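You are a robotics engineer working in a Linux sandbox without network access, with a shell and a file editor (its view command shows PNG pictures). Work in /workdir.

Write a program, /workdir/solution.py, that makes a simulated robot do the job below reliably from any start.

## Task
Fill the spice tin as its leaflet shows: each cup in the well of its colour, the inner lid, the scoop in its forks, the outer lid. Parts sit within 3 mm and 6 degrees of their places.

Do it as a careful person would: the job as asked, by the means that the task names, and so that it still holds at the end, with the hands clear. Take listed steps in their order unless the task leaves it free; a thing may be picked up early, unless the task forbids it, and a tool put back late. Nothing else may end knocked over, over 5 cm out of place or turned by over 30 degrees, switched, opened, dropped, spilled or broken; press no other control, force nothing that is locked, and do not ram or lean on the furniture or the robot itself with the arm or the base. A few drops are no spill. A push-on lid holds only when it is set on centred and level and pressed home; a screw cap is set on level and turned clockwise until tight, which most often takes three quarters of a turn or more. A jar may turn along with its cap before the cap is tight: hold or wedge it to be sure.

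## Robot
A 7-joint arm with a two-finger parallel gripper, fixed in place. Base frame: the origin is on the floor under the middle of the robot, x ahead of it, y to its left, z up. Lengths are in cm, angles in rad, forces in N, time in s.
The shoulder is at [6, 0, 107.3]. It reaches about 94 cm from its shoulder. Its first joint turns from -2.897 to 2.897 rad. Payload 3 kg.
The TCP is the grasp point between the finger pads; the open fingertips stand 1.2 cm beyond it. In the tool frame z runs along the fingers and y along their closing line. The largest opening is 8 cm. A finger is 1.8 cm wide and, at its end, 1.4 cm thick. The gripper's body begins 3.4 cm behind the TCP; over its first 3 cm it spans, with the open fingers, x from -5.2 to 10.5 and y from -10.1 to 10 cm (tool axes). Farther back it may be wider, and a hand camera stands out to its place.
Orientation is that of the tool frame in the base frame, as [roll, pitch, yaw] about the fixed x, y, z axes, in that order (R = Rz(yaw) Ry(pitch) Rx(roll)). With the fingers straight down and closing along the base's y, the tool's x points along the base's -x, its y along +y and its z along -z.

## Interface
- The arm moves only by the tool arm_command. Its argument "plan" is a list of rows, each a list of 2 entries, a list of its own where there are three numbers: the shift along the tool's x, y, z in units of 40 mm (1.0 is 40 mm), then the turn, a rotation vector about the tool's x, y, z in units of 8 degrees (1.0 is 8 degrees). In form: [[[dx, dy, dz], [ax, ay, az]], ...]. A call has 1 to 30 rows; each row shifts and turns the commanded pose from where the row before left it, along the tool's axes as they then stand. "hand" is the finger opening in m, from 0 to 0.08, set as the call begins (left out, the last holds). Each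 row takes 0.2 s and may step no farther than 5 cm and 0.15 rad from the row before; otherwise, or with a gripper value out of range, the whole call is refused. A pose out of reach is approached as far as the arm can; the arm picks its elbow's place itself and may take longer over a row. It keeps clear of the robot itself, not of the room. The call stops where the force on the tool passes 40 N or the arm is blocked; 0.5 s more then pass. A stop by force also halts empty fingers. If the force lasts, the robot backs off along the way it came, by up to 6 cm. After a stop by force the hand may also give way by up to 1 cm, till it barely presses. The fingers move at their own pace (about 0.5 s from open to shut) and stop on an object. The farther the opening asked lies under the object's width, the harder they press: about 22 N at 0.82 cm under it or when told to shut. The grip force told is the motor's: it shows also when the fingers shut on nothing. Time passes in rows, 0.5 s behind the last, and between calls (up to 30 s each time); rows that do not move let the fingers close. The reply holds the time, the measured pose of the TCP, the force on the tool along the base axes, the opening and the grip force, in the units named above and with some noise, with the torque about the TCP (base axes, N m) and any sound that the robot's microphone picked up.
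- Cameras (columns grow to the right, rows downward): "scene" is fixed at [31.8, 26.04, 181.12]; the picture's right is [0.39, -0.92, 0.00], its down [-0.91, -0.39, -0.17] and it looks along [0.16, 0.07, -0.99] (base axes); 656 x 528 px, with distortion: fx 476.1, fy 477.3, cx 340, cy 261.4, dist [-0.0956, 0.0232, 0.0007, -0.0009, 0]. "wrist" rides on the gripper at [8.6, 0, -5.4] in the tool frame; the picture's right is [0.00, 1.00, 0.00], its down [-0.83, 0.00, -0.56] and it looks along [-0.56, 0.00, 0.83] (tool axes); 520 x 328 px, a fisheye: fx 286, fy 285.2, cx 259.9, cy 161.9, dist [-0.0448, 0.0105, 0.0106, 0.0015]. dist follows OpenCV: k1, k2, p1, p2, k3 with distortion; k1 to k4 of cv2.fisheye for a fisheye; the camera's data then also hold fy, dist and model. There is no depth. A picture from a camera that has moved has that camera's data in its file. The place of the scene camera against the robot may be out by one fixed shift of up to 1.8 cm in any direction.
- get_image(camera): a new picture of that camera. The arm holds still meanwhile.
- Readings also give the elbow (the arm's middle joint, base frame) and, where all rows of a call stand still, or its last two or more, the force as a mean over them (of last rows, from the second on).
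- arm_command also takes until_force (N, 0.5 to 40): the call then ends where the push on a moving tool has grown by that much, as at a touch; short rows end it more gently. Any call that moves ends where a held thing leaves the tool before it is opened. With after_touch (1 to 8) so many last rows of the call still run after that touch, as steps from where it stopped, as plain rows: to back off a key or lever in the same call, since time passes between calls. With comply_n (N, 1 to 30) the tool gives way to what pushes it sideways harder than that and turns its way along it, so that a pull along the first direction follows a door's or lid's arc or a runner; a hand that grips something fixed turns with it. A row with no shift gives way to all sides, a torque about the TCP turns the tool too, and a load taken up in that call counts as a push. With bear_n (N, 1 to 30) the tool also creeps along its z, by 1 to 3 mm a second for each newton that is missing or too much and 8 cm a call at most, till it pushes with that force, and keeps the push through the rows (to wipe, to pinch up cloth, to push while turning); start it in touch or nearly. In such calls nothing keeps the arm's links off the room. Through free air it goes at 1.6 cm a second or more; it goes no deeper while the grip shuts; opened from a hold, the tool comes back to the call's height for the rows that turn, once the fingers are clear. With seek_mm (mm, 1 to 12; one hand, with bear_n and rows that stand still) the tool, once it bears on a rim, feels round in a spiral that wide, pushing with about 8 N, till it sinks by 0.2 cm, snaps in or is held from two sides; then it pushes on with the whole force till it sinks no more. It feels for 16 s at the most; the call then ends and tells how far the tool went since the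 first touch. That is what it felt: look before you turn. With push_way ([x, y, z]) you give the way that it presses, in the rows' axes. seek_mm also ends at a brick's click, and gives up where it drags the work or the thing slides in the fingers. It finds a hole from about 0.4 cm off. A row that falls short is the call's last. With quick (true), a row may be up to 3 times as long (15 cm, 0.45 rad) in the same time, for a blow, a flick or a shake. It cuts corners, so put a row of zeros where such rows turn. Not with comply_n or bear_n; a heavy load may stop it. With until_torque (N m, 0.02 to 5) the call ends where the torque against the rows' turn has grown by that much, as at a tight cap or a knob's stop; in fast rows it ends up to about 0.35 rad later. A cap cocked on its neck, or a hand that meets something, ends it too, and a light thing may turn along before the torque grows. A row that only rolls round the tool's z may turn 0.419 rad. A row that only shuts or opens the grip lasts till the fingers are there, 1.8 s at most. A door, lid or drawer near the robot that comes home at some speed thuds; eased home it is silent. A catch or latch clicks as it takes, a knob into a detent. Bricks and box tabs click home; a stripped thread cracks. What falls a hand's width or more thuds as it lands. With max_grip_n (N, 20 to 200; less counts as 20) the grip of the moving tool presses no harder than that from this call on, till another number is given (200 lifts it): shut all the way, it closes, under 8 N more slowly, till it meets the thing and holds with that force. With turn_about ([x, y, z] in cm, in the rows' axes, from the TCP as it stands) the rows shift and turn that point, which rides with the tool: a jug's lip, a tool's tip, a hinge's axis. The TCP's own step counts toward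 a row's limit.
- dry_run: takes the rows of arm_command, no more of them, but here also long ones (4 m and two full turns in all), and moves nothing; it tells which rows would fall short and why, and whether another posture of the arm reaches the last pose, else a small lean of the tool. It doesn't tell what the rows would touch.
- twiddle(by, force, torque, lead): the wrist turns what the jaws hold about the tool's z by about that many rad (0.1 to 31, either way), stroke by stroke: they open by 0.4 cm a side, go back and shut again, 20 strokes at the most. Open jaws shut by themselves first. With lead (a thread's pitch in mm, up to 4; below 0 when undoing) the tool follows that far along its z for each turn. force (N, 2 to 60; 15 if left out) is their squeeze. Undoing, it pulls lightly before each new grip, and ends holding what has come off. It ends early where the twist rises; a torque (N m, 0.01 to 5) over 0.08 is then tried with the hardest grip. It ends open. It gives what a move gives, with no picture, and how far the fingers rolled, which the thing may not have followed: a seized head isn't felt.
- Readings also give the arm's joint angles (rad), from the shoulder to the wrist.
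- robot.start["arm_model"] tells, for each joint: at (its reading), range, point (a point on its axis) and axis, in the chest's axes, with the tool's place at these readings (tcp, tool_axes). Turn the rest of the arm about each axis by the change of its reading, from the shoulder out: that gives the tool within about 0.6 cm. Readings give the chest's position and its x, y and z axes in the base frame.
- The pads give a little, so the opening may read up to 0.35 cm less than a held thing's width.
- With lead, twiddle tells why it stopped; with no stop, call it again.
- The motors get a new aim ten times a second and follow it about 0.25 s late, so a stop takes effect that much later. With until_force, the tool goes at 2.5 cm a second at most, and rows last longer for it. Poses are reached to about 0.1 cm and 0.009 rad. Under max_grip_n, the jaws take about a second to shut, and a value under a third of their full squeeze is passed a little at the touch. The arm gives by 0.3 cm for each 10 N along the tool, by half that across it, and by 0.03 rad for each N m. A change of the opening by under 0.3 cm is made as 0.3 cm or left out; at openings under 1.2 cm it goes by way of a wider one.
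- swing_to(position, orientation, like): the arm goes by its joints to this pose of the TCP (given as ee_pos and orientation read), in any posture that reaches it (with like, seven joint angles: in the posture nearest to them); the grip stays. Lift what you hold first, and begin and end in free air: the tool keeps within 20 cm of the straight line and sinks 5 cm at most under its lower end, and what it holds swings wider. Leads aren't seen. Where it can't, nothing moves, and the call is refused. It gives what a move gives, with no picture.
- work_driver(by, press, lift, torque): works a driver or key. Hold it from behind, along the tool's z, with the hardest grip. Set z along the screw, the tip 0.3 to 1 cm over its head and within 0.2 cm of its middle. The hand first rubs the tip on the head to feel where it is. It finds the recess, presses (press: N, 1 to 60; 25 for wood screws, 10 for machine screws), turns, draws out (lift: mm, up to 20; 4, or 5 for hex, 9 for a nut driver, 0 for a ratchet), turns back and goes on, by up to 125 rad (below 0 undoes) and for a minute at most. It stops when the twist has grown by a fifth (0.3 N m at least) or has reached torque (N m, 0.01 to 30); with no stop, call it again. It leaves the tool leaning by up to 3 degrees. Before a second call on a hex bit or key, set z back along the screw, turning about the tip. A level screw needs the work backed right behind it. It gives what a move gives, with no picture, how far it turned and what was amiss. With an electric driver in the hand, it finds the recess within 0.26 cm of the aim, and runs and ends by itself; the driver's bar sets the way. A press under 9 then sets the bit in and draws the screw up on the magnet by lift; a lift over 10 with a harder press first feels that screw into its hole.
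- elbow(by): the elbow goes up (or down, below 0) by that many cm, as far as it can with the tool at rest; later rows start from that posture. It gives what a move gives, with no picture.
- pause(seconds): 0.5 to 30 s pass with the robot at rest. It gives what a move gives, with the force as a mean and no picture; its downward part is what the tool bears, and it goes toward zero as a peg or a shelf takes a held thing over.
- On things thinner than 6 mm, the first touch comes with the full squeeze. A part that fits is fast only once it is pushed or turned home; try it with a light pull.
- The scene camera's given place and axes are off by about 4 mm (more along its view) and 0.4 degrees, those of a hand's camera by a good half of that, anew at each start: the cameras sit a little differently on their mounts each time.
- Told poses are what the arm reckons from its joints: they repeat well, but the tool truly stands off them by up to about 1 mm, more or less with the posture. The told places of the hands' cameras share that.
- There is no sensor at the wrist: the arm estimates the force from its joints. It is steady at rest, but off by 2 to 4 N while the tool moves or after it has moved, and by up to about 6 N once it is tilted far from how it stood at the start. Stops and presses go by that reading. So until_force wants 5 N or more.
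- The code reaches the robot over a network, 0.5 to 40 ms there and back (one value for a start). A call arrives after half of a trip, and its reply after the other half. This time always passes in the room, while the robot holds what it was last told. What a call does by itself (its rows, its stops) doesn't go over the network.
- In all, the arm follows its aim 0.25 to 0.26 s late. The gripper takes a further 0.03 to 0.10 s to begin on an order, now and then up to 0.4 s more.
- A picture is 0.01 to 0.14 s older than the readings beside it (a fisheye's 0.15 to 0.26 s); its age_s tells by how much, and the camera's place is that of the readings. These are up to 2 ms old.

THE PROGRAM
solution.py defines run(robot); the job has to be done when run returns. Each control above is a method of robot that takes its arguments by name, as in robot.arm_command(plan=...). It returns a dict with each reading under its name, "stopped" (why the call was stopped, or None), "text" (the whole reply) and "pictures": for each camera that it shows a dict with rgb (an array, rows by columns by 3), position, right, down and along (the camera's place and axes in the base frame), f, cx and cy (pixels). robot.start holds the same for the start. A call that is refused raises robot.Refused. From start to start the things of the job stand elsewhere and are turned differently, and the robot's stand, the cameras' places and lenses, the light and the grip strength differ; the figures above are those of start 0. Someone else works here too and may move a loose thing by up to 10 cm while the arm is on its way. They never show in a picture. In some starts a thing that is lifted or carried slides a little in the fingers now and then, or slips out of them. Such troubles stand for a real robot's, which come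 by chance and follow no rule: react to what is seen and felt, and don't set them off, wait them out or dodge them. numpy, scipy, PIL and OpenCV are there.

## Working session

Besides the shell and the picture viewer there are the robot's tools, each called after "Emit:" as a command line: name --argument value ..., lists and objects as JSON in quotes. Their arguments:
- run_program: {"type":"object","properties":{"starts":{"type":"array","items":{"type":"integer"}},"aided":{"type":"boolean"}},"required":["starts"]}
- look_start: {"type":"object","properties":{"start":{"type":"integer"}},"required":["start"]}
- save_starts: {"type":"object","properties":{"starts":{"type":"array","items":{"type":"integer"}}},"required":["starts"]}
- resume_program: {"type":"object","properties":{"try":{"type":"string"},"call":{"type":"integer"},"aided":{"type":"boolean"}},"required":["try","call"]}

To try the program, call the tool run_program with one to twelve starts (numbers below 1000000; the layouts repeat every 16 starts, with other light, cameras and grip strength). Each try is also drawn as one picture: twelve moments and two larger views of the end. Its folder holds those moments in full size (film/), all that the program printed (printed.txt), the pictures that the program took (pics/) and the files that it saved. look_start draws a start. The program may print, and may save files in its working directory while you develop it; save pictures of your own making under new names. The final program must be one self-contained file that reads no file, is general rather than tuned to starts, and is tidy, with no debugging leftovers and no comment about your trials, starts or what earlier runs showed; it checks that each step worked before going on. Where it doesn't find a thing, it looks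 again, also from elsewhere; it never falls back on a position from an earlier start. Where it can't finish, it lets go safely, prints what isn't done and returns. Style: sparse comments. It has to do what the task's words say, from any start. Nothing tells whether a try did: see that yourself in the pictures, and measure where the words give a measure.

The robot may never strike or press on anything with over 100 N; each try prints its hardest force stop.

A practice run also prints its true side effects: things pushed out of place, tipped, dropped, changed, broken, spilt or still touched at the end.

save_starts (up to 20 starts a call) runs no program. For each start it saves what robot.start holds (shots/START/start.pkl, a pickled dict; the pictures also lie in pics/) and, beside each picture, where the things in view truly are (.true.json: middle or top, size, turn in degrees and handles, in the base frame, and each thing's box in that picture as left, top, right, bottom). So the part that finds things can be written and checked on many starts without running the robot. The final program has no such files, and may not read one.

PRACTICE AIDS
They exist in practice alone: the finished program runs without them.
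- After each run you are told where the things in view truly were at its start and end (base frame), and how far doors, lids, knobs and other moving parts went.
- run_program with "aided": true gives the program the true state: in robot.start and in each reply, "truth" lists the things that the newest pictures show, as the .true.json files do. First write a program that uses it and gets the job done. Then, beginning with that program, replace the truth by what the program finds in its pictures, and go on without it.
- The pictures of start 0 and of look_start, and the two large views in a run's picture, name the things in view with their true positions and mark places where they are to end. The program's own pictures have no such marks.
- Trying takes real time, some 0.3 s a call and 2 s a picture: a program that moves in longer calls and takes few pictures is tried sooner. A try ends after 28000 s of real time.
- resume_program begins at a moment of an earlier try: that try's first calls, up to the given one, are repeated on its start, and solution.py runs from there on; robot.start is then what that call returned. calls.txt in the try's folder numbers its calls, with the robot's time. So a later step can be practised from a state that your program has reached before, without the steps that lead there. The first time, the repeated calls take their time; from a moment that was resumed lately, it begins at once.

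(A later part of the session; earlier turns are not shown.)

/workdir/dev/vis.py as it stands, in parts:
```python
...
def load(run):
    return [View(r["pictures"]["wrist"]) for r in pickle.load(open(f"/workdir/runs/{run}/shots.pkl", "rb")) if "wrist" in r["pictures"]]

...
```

View /tmp/a.png

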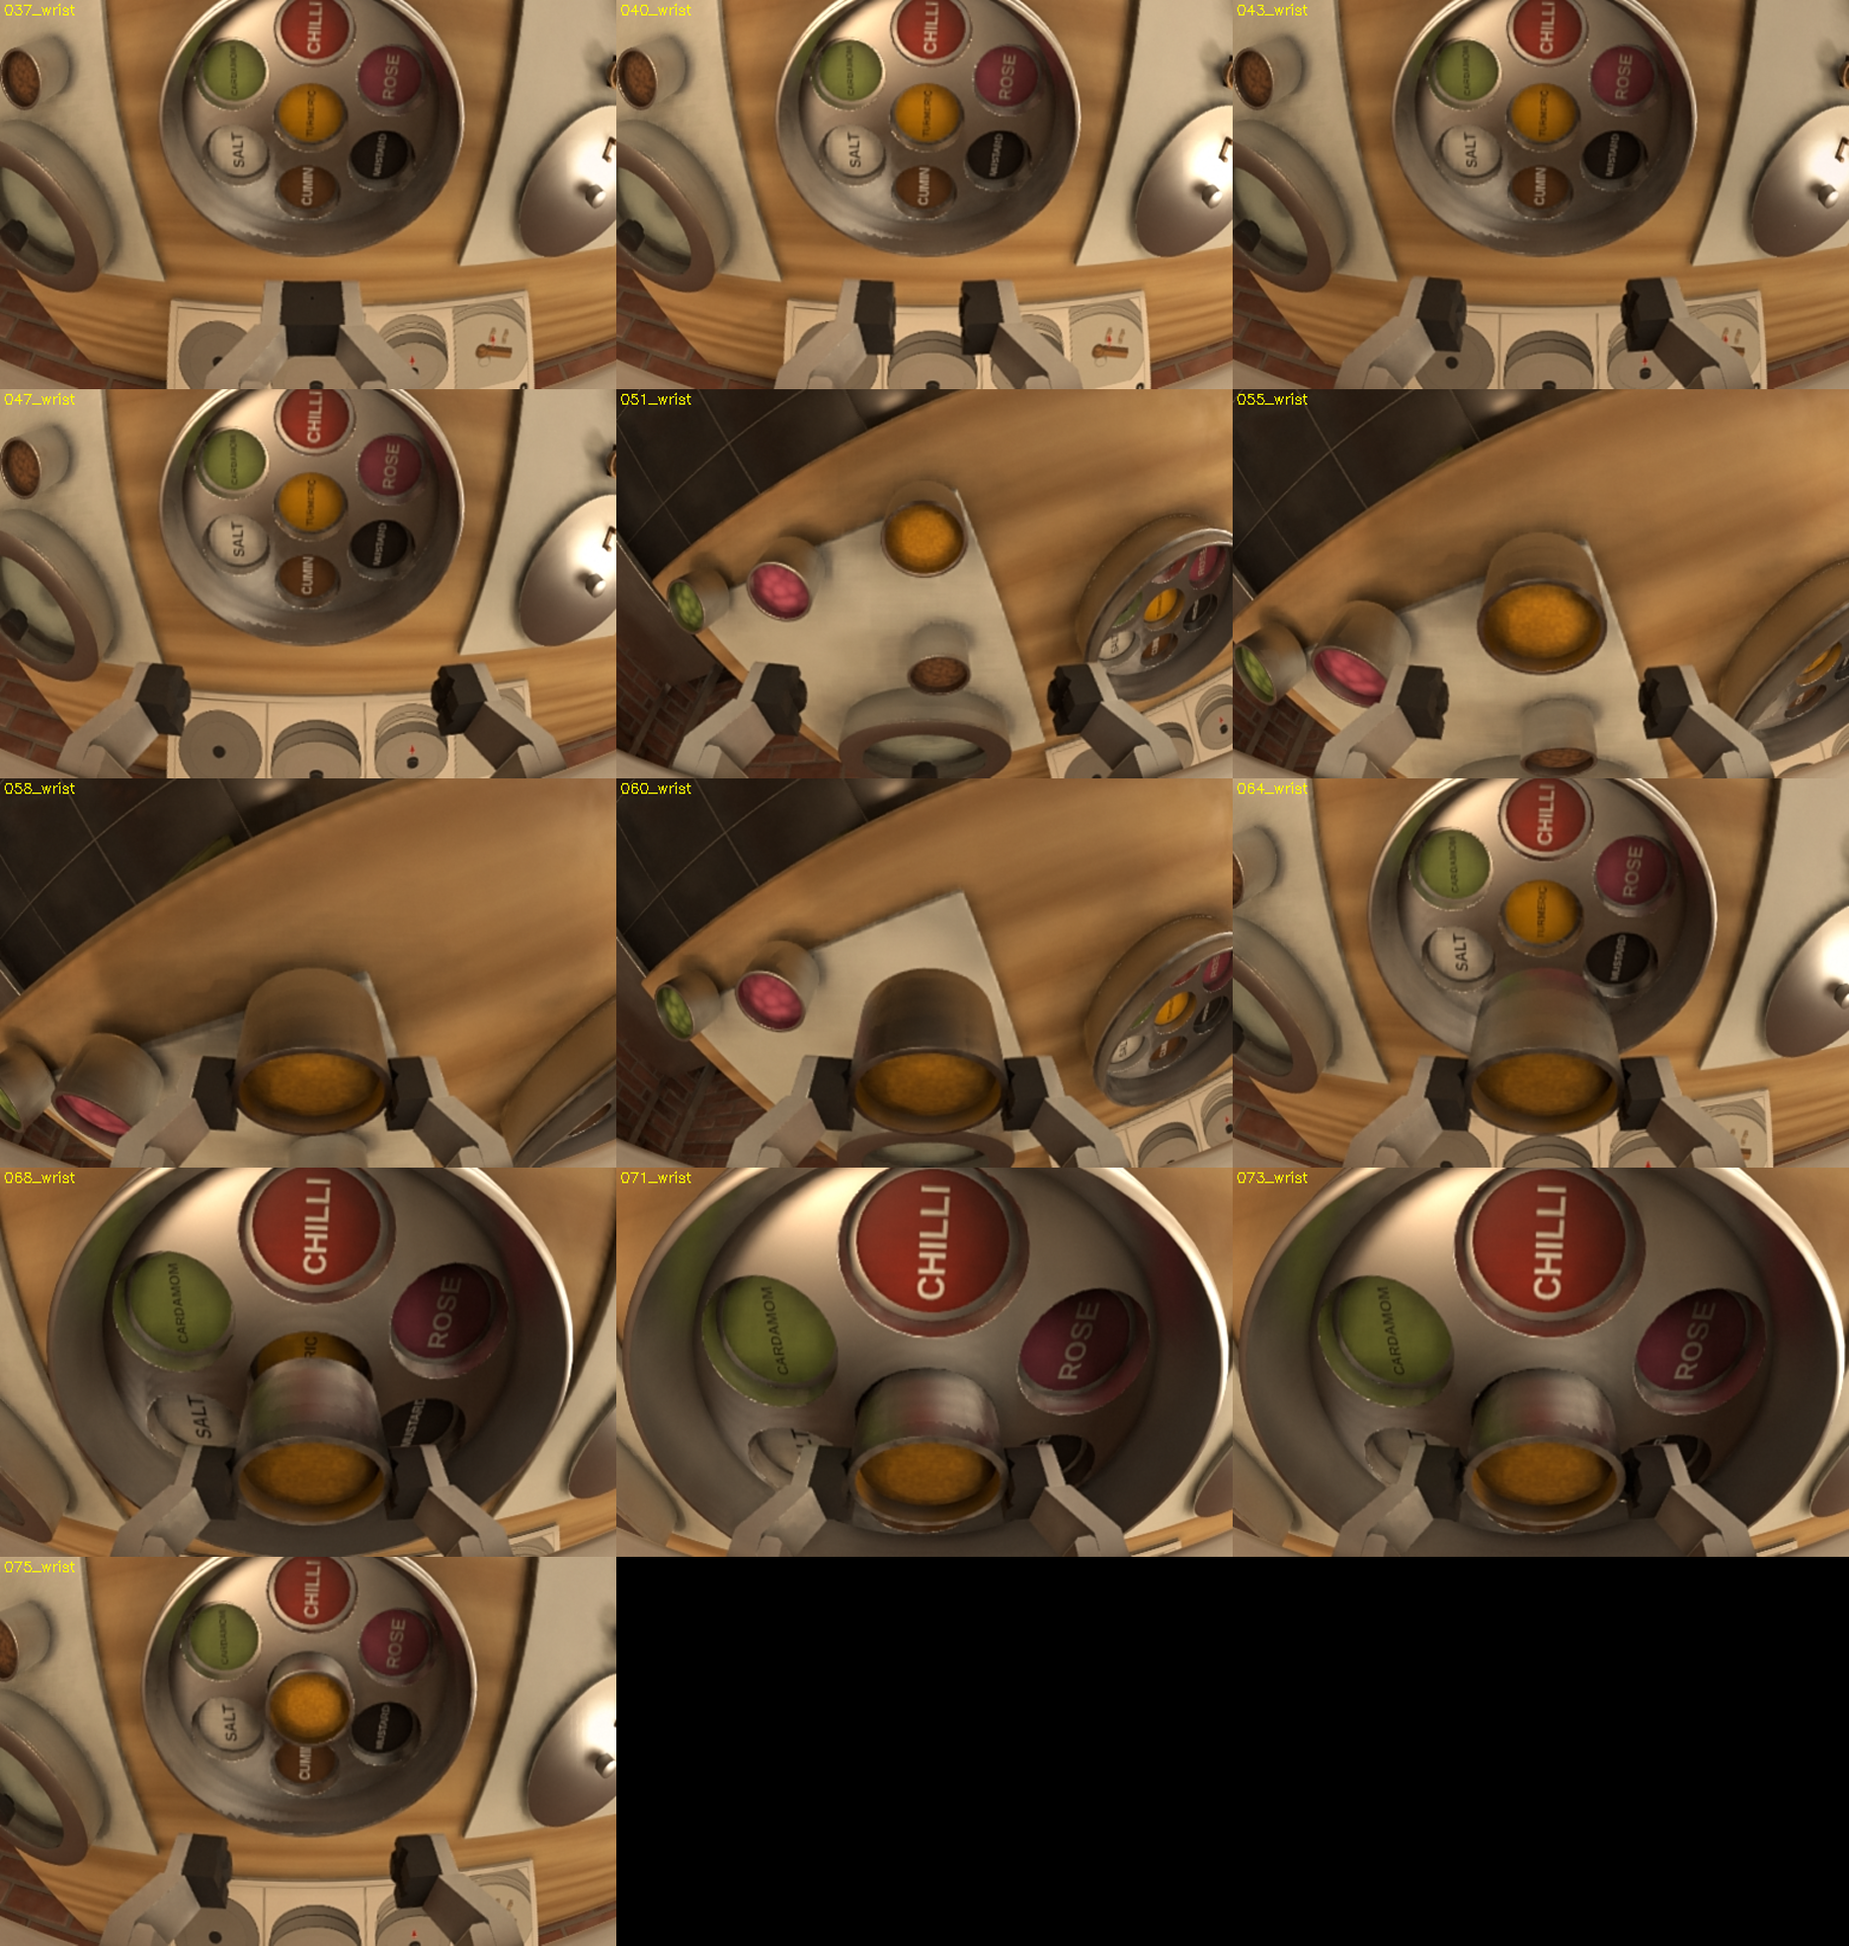

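```bash
cd /workdir/dev && cat > m4.py <<'EOF'
import pickle, json, numpy as np, cv2
np.set_printoptions(precision=1,suppress=True,linewidth=200)
def ray(p,uv):
    K=np.array([[p['f'],0,p['cx']],[0,p['fy'],p['cy']],[0,0,1]])
    x=cv2.undistortPoints(np.array([[uv]],float),K,np.array(p['dist']))[0,0]
    return p['right']*x[0]+p['down']*x[1]+p['along']
for i in range(16):
    s=pickle.load(open(f'../shots/{i}/start.pkl','rb')); p=s['pictures']['scene']
    a=p['position']+p['along']*(76-p['position'][2])/p['along'][2]
    az0=np.degrees(np.arctan2(a[1],a[0]-6))
    t=[o for o in json.load(open(f'../shots/{i}/pics/000_scene.true.json'))['things'] if 'size' in o and 'board' not in o['name'] and 'tiffin' not in o['name'] and 'leaflet' not in o['name']]
    c=np.array([o['centre'] for o in t])-[6,0,0]
    az=np.degrees(np.arctan2(c[:,1],c[:,0])); r=np.hypot(c[:,0],c[:,1])
    print(i,a,round(az0),'rel az',round(az.min()-az0),round(az.max()-az0),'r',round(r.min()),round(r.max()),'tin',round(az[0]-az0),round(r[0]), 'start az', round(np.degrees(np.arctan2(s['ee_pos'][1],s['ee_pos'][0]-6))))
p=pickle.load(open('../shots/10/start.pkl','rb'))['pictures']['scene']
n=np.array([1,1,0])/2**.5
def onz(uv,z): d=ray(p,uv); return p['position']+d*(z-p['position'][2])/d[2]
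def onn(uv,k): d=ray(p,uv); return p['position']+d*(k-p['position']@n)/(d@n)
b=onz((585,324),74); f=onz((382,425),74); print('back',b,b@n,'front',f,f@n)
w=b@n+1
s=onn((634,95),w); print('shelf back',s); q=onz((581,118),s[2]); print('shelf front',q,q@n)
for uv in [(373,238),(443,303)]: q=onz(uv,74); print('leaflet foot',q,q@n)
print('tin',np.array([48.4,45.5,0])@n)
EOF
python3 m4.py; python3 -c "
import cv2
cv2.imwrite('/tmp/a.png',cv2.resize(cv2.imread('/workdir/shots/10/pics/000_scene.png'),None,fx=2,fy=2,interpolation=cv2.INTER_CUBIC))"
```

```text
0 [48.6 33.2 76. ] 38 rel az -44 32 r 48 77 tin -6 55 start az 85
1 [50.4 42.  76. ] 43 rel az -30 33 r 53 82 tin -1 73 start az 42
2 [50.  40.9 76. ] 43 rel az -41 39 r 51 78 tin -2 54 start az 65
3 [43.6 49.2 76. ] 53 rel az -39 28 r 50 84 tin 0 62 start az 49
4 [51.1 39.8 76. ] 41 rel az -41 37 r 49 77 tin 0 64 start az 68
5 [39.7 44.3 76. ] 53 rel az -46 31 r 44 75 tin -9 64 start az 39
6 [49.2 49.1 76. ] 49 rel az -36 33 r 59 89 tin -7 59 start az 100
7 [43.1 46.9 76. ] 52 rel az -30 32 r 47 77 tin -5 64 start az 40
8 [41.3 31.5 76. ] 42 rel az -46 42 r 44 77 tin -6 51 start az 97
9 [50.3 31.3 76. ] 35 rel az -31 37 r 44 85 tin -1 56 start az 47
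10 [41.1 63.3 76. ] 61 rel az -41 20 r 46 82 tin -14 62 start az 66
11 [32.7 37.6 76. ] 55 rel az -52 34 r 35 70 tin -10 51 start az 47
12 [56.6 35.  76. ] 35 rel az -36 32 r 48 85 tin 0 75 start az 89
13 [50.9 35.3 76. ] 38 rel az -37 39 r 50 79 tin -4 56 start az 92
14 [43.2 33.2 76. ] 42 rel az -38 38 r 46 76 tin 0 62 start az 38
15 [47.3 17.8 76. ] 23 rel az -47 41 r 28 70 tin 1 49 start az 30
back [112.4  46.7  74. ] 112.49600603944215 front [63.3 -1.1 74. ] 43.9498854649962
shelf back [112.4  48.2 136.8]
shelf front [ 98.   27.8 136.8] 88.91149532455523
leaflet foot [48.3 83.7 74. ] 93.3051413512232
leaflet foot [73.5 49.6 74. ] 87.03929670978887
tin 66.3973267534168
```

View /tmp/a.png

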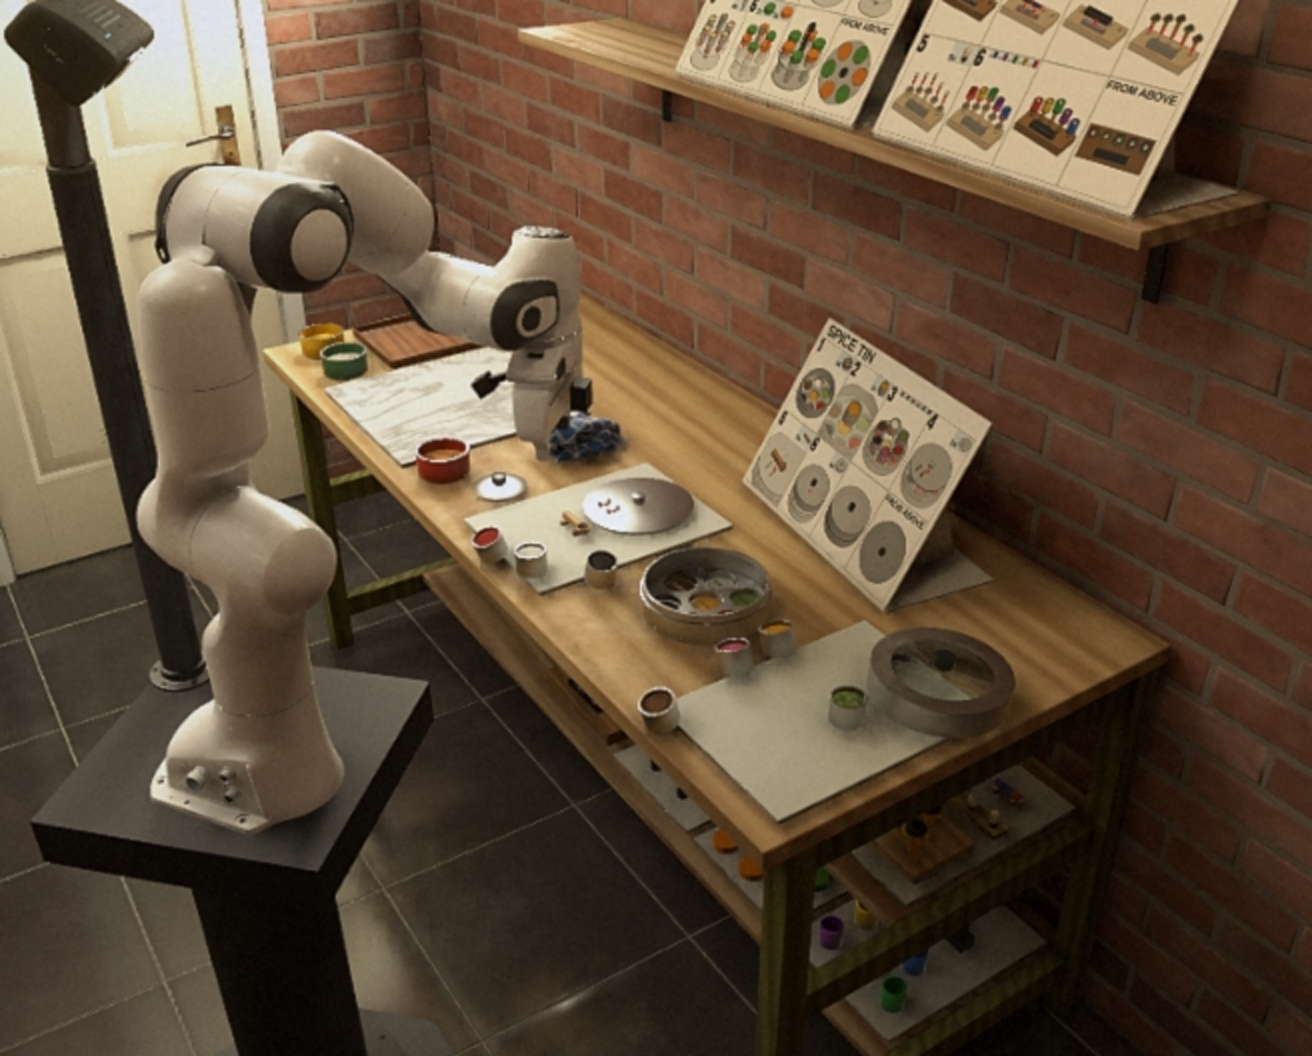

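```bash
cd /workdir/dev && cat > p0_head.py <<'EOF'
"""Fills the spice tin: middle cup, six ring cups, inner lid, scoop, outer lid.

Lengths are in cm and angles in rad; a pose is a 4 x 4 matrix. Parts are found in the hand
camera's pictures by fitting the edges of their known shapes.
"""
from collections import namedtuple
from itertools import product

import cv2
import numpy as np
from scipy.optimize import linear_sum_assignment
from scipy.spatial.transform import Rotation

DEG = np.pi / 180
X, Y, Z = np.eye(3)


class Trouble(Exception):
    """A step that did not work out."""


# ---------------------------------------------------------------- geometry

def shift(x=0.0, y=0.0, z=0.0):
    pose = np.eye(4)
    pose[:3, 3] = x, y, z
    return pose


def turn(vector):
    pose = np.eye(4)
    pose[:3, :3] = Rotation.from_rotvec(vector).as_matrix()
    return pose


def inverse(pose):
    return np.linalg.inv(pose)


def apply(pose, points):
    return np.asarray(points) @ pose[:3, :3].T + pose[:3, 3]


def turn_of(pose):
    return Rotation.from_matrix(pose[:3, :3]).as_rotvec()


def between(start, end, share):
    pose = start @ turn(share * turn_of(inverse(start) @ end))
    pose[:3, 3] = start[:3, 3] + share * (end[:3, 3] - start[:3, 3])
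    return pose


def wrap(angle, middle=0.0):
    return (angle - middle + np.pi) % (2 * np.pi) - np.pi + middle


def yaw_of(pose):
    return np.arctan2(pose[1, 0] - pose[0, 1], pose[0, 0] + pose[1, 1])


def tilt_of(pose):
    return np.arccos(np.clip(pose[2, 2], -1, 1))


def apart(a, b):
    return np.linalg.norm(a[:2, 3] - b[:2, 3])


EOF
cat > p1_view.py <<'EOF'
# ---------------------------------------------------------------- camera

class View:
    """One picture of the hand camera. mount is the camera's error of place and turn, shared by all views."""

    def __init__(self, picture, mount, blockers=()):
        self.image = cv2.GaussianBlur(np.asarray(picture["rgb"], np.float32), (0, 0), 0.7)
        axes = np.column_stack([picture["right"], picture["down"], picture["along"]])
        self.told = shift(*picture["position"]) @ turn(Rotation.from_matrix(axes).as_rotvec())
        self.focal = np.array([picture["f"], picture["fy"]])
        self.middle = np.array([picture["cx"], picture["cy"]])
        self.lens = [*picture["dist"][::-1], 1.0]
        self.mount = mount
        self.blockers = list(blockers)

    @property
    def pose(self):
        return self.told @ shift(*self.mount[:3]) @ turn(self.mount[3:])

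    def project(self, points):
        local = apply(inverse(self.pose), points)
        off = np.hypot(local[..., 0], local[..., 1]) + 1e-9
        angle = np.arctan2(off, local[..., 2])
        scale = angle * np.polyval(self.lens, angle ** 2) / off
        return local[..., :2] * scale[..., None] * self.focal + self.middle

    def colours(self, pixels):
        pixels = pixels.astype(np.float32)
        return cv2.remap(self.image, pixels[..., 0], pixels[..., 1], cv2.INTER_LINEAR, borderMode=cv2.BORDER_REPLICATE)

    def sees(self, points):
        pixels = self.project(points)
        seen = ((pixels > 3) & (pixels < np.array(self.image.shape[1::-1]) - 4)).all(-1)
        return seen & ~hidden(points, self.pose[:3, 3], self.blockers)


EOF
cat > p4_arm.py <<'EOF'
# ---------------------------------------------------------------- arm

SHOULDER = np.array([6.0, 0.0, 107.3])
WRIST_BACK, WRIST_SIDE = 20.7, 8.8
STRETCH = (23.5, 70.6)
TWIST = (-95 * DEG, 190 * DEG)
FINGERS_DOWN = turn(np.pi * Y)
CAMERA_PLACE, CAMERA_PITCH = np.array([8.6, 0.0, -5.4]), 34 * DEG


def tool_pose(point, heading, lean=0.0):
    """The camera looks toward heading; a positive lean points the fingers that way too."""
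    return shift(*point) @ turn(heading * Z) @ turn(-lean * Y) @ FINGERS_DOWN


def bearing(point):
    return np.arctan2(point[1] - SHOULDER[1], point[0] - SHOULDER[0])


def twist_of(tool):
    """The hand's heading against the way from the shoulder to it."""
    return wrap(yaw_of(tool @ FINGERS_DOWN) - bearing(tool[:3, 3]), np.mean(TWIST))


def stretch_of(tool):
    x, y, z = apply(inverse(tool), SHOULDER)
    return np.hypot(np.hypot(x, y) - WRIST_SIDE, z + WRIST_BACK)


def reachable(tool):
    return STRETCH[0] <= stretch_of(tool) <= STRETCH[1] and TWIST[0] <= twist_of(tool) <= TWIST[1]


def view_pose(target, twist, pitch, distance):
    """A reachable pose whose camera aims at target, as near as may be to this pitch from the vertical."""
    heading = bearing(target) + twist
    for angle in sorted(np.arange(0, 62, 2) * DEG, key=lambda a: abs(a - pitch)):
        eye = target - distance * apply(turn(heading * Z), [np.sin(angle), 0, -np.cos(angle)])
        tool = tool_pose(eye, heading, angle - CAMERA_PITCH) @ shift(*-CAMERA_PLACE)
        if reachable(tool):
            return tool
    return None


def arc(start, end):
    """The way from start to end round the shoulder, with the wrist turning within its range."""
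    def split(tool):
        x, y = tool[:2, 3] - SHOULDER[:2]
        way, twist = bearing(tool[:3, 3]), twist_of(tool)
        slant = turn_of(turn(-(way + twist) * Z) @ tool @ FINGERS_DOWN)
        return np.array([np.hypot(x, y), way, tool[2, 3], twist, *slant])

    first, last = split(start), split(end)

    def at(share):
        radius, way, height, twist, *slant = first + share * (last - first)
        return (shift(*SHOULDER[:2], height) @ turn(way * Z) @ shift(radius) @ turn(twist * Z)
                @ turn(slant) @ FINGERS_DOWN)
    return at


def row(start, end):
    step = inverse(start) @ end
    return [(step[:3, 3] / 4).tolist(), (turn_of(step) / (8 * DEG)).tolist()]


class Arm:
    """Keeps track of the measured pose and of the commanded one (aim), from which the rows count."""

    def __init__(self, robot):
        self.robot = robot
        self.note(robot.start)
        self.aim = self.pose

    def note(self, reply):
        self.pose = shift(*reply["ee_pos"]) @ turn(Rotation.from_euler("xyz", reply["orientation"]).as_rotvec())
        self.gap = reply["finger_gap"]
        self.stopped = reply["stopped"]

    def miss(self, tool):
        return np.linalg.norm(self.pose[:3, 3] - tool[:3, 3])

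    def follow(self, path, **options):
        """Runs through the poses; false if the robot stopped on the way."""
        for first in range(0, len(path), 30):
            part = path[first:first + 30]
            self.note(self.robot.arm_command(plan=[row(a, b) for a, b in zip([self.aim] + part, part)], **options))
            if self.stopped:
                self.aim = self.pose
                return False
            self.aim = part[-1]
        astray = self.miss(self.aim) > 0.4 or np.linalg.norm(turn_of(inverse(self.aim) @ self.pose)) > 1.5 * DEG
        self.aim = self.pose if astray else between(self.aim, self.pose, 0.3)
        return True

    def move(self, tool, pace=3.5):
        """A smooth move through free air."""
        way = arc(self.aim, tool)
        probe = [way(share) for share in np.linspace(0, 1, 11)]
        steps = [inverse(a) @ b for a, b in zip(probe, probe[1:])]
        length = 10 * max(max(np.linalg.norm(s[:3, 3]) / pace, np.linalg.norm(turn_of(s)) / 0.14) for s in steps)
        count = int(1.5 * length) + 1
        path = [way(3 * s * s - 2 * s ** 3) for s in np.arange(1, count + 1) / count]
        if not self.follow(path + [tool] * 3):
            raise Trouble(f"a move was stopped ({self.stopped})")
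        if self.miss(tool) > 0.6:
            raise Trouble("a move fell short")

    def settle(self, tool):
        """Moves there and works off the joints' stiction."""
        for _ in range(4):
            self.move(tool)
            if self.miss(tool) < 0.05:
                break
            self.aim = between(self.aim, self.pose, 0.5)

    def feel(self, tool, force=6.0, pace=0.4):
        """A straight, slow move that ends at a touch; true if there was one."""
        count = int(np.linalg.norm(tool[:3, 3] - self.aim[:3, 3]) / pace) + 1
        return not self.follow([between(self.aim, tool, (i + 1) / count) for i in range(count)], until_force=force)

    def fingers(self, gap):
        self.follow([self.aim] * 3, hand=float(np.clip(gap, 0, 8)) / 100)


EOF
cat > dbg_rec.py <<'EOF'


# ---------------------------------------------------------------- development recorder
import pickle as _pickle, time as _time


class _Rec:
    def __init__(self, robot):
        self._r = robot
        self.start = robot.start
        self.Refused = robot.Refused
        self.log = [("start", {}, robot.start)]
        self.truth = {t["name"]: t for t in robot.start.get("truth", [])}

    def __getattr__(self, name):
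        f = getattr(self._r, name)
        def call(**kw):
            r = f(**kw)
            self.log.append((name, kw, r))
            for t in r.get("truth", []):
                self.truth[t["name"]] = t
            return r
        return call

    def save(self):
        _pickle.dump(self.log, open("log.pkl", "wb"))


_run = run


def run(robot):
    rec = _Rec(robot)
    try:
        _run(rec)
    finally:
        rec.save()
        print("cpu", round(_time.process_time(), 1))
EOF
cat > collect.py <<'EOF'
def run(robot):
    arm = Arm(robot)
    scene = robot.start["pictures"]["scene"]
    aimed = scene["position"] + scene["along"] * (76 - scene["position"][2]) / scene["along"][2]
    def shot(tag):
        robot.get_image(camera="wrist")["tag"] = tag
    for way, radius, height, pitch in [(40, 36, 112, 12), (13, 36, 112, 12), (-13, 36, 112, 12), (-40, 36, 112, 12), (-30, 52, 110, 25), (0, 52, 110, 25), (30, 52, 110, 25)]:
        h = bearing(aimed) + way * DEG
        eye = [SHOULDER[0] + radius * np.cos(h), radius * np.sin(h), height]
        arm.move(tool_pose(eye, h, pitch * DEG - CAMERA_PITCH) @ shift(*-CAMERA_PLACE))
        shot("survey")
    def go(tag, target, twist, pitch, dist):
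        tool = view_pose(np.array(target), twist * DEG, pitch * DEG, dist)
        if tool is None:
            print("no view", tag, twist); return
        try:
            arm.move(tool)
        except Trouble as e:
            print(tag, twist, e, stretch_of(tool), robot.log[-1][2]["text"])
        shot(tag)
    for tw, pi, d in [(0, 15, 26), (-75, 28, 20), (0, 30, 16), (75, 28, 20), (150, 28, 22)]:
        go("round spice tin", robot.truth["round spice tin"]["centre"], tw, pi, d)
    names = [n for n in robot.truth if n.endswith(" cup") or n in ("inner lid", "outer lid", "wooden spice scoop")]
    names.sort(key=lambda n: bearing(robot.truth[n]["centre"]))
    for n in names:
        for tw in (-35, 35):
            go(n, np.array(robot.truth[n]["centre"]) + [0, 0, 1], tw, 28, 24 if "lid" in n else 19)
EOF
cat p0_head.py p1_view.py p4_arm.py collect.py dbg_rec.py > ../solution.py
```

```text
(no output)
```

Emit:
run_program --starts '[6,15,4,10]' --aided true

```text
start 6: the program ran to its end; ended at 131 s after 65 calls; force stops 0; side effects: none; picture: runs/006_start6/film.png
truly, at the start (base frame, cm): round spice tin middle [49.6, 39.2, 76.4], turned 63.0 degrees; turmeric cup middle [60.2, 23.9, 76.6], turned -48.0 degrees; chilli cup middle [29.2, 56.4, 76.6], turned -43.0 degrees; cardamom cup middle [71.9, 14.5, 76.6], turned 71.0 degrees; salt cup middle [26.3, 63.1, 76.6], turned 156.0 degrees; cumin cup middle [65.3, 18.1, 76.6], turned -48.0 degrees; mustard seed cup middle [14.8, 60.2, 75.8], turned 176.0 degrees; rose petal cup middle [70.8, 22.9, 76.6], turned -48.0 degrees; inner lid middle [42.8, 71.1, 76.0], turned -43.0 degrees; wooden spice scoop middle [35.2, 62.5, 75.9], turned -43.0 degrees; outer lid middle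 [88.6, 32.4, 77.6], turned 133.0 degrees; red tiffin tin middle [5.4, 76.4, 76.3], turned -45.0 degrees; tiffin lid middle [16.4, 72.7, 75.4], turned 135.0 degrees
truly, at the end (base frame, cm): round spice tin middle [49.6, 39.2, 76.4], turned 63.0 degrees; turmeric cup middle [60.2, 23.9, 76.6], turned -48.0 degrees; chilli cup middle [29.2, 56.4, 76.6], turned -43.0 degrees; cardamom cup middle [71.9, 14.5, 76.6], turned 71.0 degrees; salt cup middle [26.3, 63.1, 76.6], turned 156.0 degrees; cumin cup middle [65.3, 18.1, 76.6], turned -48.0 degrees; mustard seed cup middle [14.8, 60.2, 75.8], turned 176.0 degrees; rose petal cup middle [70.8, 22.9, 76.6], turned -48.0 degrees; inner lid middle [42.8, 71.1, 76.0], turned -43.0 degrees; wooden spice scoop middle [35.2, 62.5, 75.9], turned -43.0 degrees; outer lid middle [88.6, 32.4, 77.6], turned 133.0 degrees; tiffin lid middle [16.4, 72.7, 75.4], turned 135.0 degrees; red tiffin tin middle [5.4, 76.4, 76.3], turned -45.0 degrees; spice board middle [37.7, 65.6, 74.7], turned -43.0 degrees; blue napkin middle [25.7, 88.5, 76.6], its own corners [[24.4, 89.7, 74.0], [33.2, 93.4, 74.5], [24.9, 95.6, 74.1], [17.8, 88.0, 74.7]], 14% lying open
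cpu 0.7

start 15: the program ran to its end; ended at 131 s after 66 calls; force stops 0; side effects: none; picture: runs/006_start15/film.png
truly, at the start (base frame, cm): round spice tin middle [50.6, 20.4, 76.4], turned 11.0 degrees; turmeric cup middle [52.1, -4.0, 76.6], turned -112.0 degrees; chilli cup middle [40.4, 44.4, 76.6], turned 104.0 degrees; cardamom cup middle [33.7, -1.2, 76.6], turned 74.0 degrees; salt cup middle [32.8, 55.4, 76.3], turned -31.0 degrees; cumin cup middle [31.8, -11.3, 76.2], turned 106.0 degrees; mustard seed cup middle [33.1, 37.2, 76.3], turned -68.0 degrees; rose petal cup middle [44.7, -15.7, 76.6], turned -113.0 degrees; inner lid middle [58.9, 45.6, 76.0], turned -90.0 degrees; wooden spice scoop middle [47.4, 45.3, 75.9], turned -90.0 degrees; outer lid middle [65.9, -13.6, 77.7], turned -1.0 degrees; spice board middle [51.4, 45.6, 74.7], turned -90.0 degrees
truly, at the end (base frame, cm): round spice tin middle [50.6, 20.4, 76.4], turned 11.0 degrees; turmeric cup middle [52.1, -4.0, 76.6], turned -112.0 degrees; chilli cup middle [40.4, 44.4, 76.6], turned 104.0 degrees; cardamom cup middle [33.7, -1.2, 76.6], turned 74.0 degrees; salt cup middle [32.8, 55.4, 76.3], turned -31.0 degrees; cumin cup middle [31.8, -11.3, 76.2], turned 106.0 degrees; mustard seed cup middle [33.1, 37.2, 76.3], turned -68.0 degrees; rose petal cup middle [44.7, -15.7, 76.6], turned -113.0 degrees; inner lid middle [58.9, 45.6, 76.0], turned -90.0 degrees; wooden spice scoop middle [47.4, 45.3, 75.9], turned -90.0 degrees; outer lid middle [65.9, -13.6, 77.7], turned -1.0 degrees; tiffin lid middle [43.0, 64.8, 75.4], turned 90.0 degrees; spice board middle [51.4, 45.6, 74.7], turned -90.0 degrees; red tiffin tin middle [37.9, 75.2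, 76.3], turned -90.0 degrees; blue napkin middle [60.7, 69.5, 76.6], its own corners [[60.7, 71.2, 74.0], [69.5, 67.6, 74.5], [65.3, 75.0, 74.1], [54.8, 74.6, 74.7]], 14% lying open
cpu 0.8

start 4: the program ran to its end; ended at 129 s after 65 calls; force stops 0; side effects: none; picture: runs/006_start4/film.png
truly, at the start (base frame, cm): round spice tin middle [54.2, 42.3, 76.4], turned -44.0 degrees; turmeric cup middle [56.2, 20.7, 76.6], turned -21.0 degrees; chilli cup middle [29.5, 48.7, 76.6], turned -148.0 degrees; cardamom cup middle [65.4, 0.6, 76.4], turned -39.0 degrees; salt cup middle [18.4, 60.4, 76.6], turned -151.0 degrees; cumin cup middle [63.5, 11.4, 76.6], turned 143.0 degrees; mustard seed cup middle [38.2, 47.3, 76.3], turned -133.0 degrees; rose petal cup middle [53.6, 12.4, 76.3], turned -132.0 degrees; inner lid middle [37.6, 67.0, 76.0], turned -43.0 degrees; wooden spice scoop middle [30.0, 58.4, 75.9], turned -43.0 degrees; outer lid middle [79.2, 24.3, 77.7], turned 64.0 degrees; spice board middle [32.5, 61.5, 74.7], turned -43.0 degrees; tiffin lid middle [12.9, 69.2, 75.4], turned 135.0 degrees
truly, at the end (base frame, cm): round spice tin middle [61.3, 47.8, 76.4], turned -43.0 degrees; turmeric cup middle [56.2, 20.7, 76.6], turned -21.0 degrees; chilli cup middle [29.5, 48.7, 76.6], turned -148.0 degrees; cardamom cup middle [65.4, 0.6, 76.4], turned -39.0 degrees; salt cup middle [18.4, 60.4, 76.6], turned -151.0 degrees; cumin cup middle [63.5, 11.4, 76.6], turned 143.0 degrees; mustard seed cup middle [38.2, 47.3, 76.3], turned -133.0 degrees; rose petal cup middle [53.6, 12.4, 76.3], turned -132.0 degrees; inner lid middle [37.6, 67.0, 76.0], turned -43.0 degrees; wooden spice scoop middle [30.0, 58.4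, 75.9], turned -43.0 degrees; outer lid middle [79.2, 24.3, 77.7], turned 64.0 degrees; tiffin lid middle [12.9, 69.2, 75.4], turned 135.0 degrees; spice board middle [32.5, 61.5, 74.7], turned -43.0 degrees; red tiffin tin middle [1.9, 72.9, 76.3], turned -45.0 degrees; blue napkin middle [22.1, 85.0, 76.6], its own corners [[20.9, 86.1, 74.0], [29.6, 89.9, 74.5], [21.4, 92.1, 74.1], [14.3, 84.4, 74.7]], 14% lying open
cpu 0.7

start 10: the program ran to its end; ended at 131 s after 65 calls; force stops 0; side effects: none; picture: runs/006_start10/film.png
truly, at the start (base frame, cm): round spice tin middle [48.4, 45.5, 76.4], turned -41.0 degrees; turmeric cup middle [59.7, 37.0, 76.3], turned -127.0 degrees; chilli cup middle [14.6, 52.3, 76.3], turned -74.0 degrees; cardamom cup middle [70.2, 23.5, 76.6], turned -32.0 degrees; salt cup middle [22.0, 49.0, 76.6], turned 55.0 degrees; cumin cup middle [47.5, 19.0, 76.3], turned -96.0 degrees; mustard seed cup middle [32.4, 49.1, 76.2], turned -159.0 degrees; rose petal cup middle [54.7, 31.7, 76.3], turned 31.0 degrees; inner lid middle [33.2, 70.0, 76.0], turned -45.0 degrees; wooden spice scoop middle [25.3, 61.7, 75.9], turned -45.0 degrees; outer lid middle [81.4, 31.6, 77.6], turned 46.0 degrees; spice board middle [27.9, 64.7, 74.7], turned -45.0 degrees; tiffin lid middle [9.3, 72.7, 75.4], turned 135.0 degrees
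truly, at the end (base frame, cm): round spice tin middle [48.4, 45.5, 76.4], turned -41.0 degrees; turmeric cup middle [59.7, 37.0, 76.3], turned -127.0 degrees; chilli cup middle [14.6, 52.3, 76.3], turned -74.0 degrees; cardamom cup middle [70.2, 23.5, 76.6], turned -32.0 degrees; salt cup middle [22.0, 49.0, 76.6], turned 55.0 degrees; cumin cup middle [47.5, 19.0, 76.3], turned -96.0 degrees; mustard seed cup middle [32.4, 49.1, 76.2], turned -159.0 degrees; rose petal cup middle [54.7, 31.7, 76.3], turned 31.0 degrees; inner lid middle [33.2, 70.0, 76.0], turned -45.0 degrees; wooden spice scoop middle [25.3, 61.7, 75.9], turned -45.0 degrees; outer lid middle [81.4, 31.6, 77.6], turned 46.0 degrees; spice board middle [27.9, 64.7, 74.7], turned -45.0 degrees; tiffin lid middle [9.3, 72.7, 75.4], turned 135.0 degrees; red tiffin tin middle [-1.6, 76.4, 76.3], turned -45.0 degrees; blue napkin middle [18.6, 88.5, 76.6], its own corners [[17.3, 89.7, 74.0], [26.1, 93.4, 74.5], [17.9, 95.6, 74.1], [10.7, 88.0, 74.7]], 14% lying open
cpu 0.7
```

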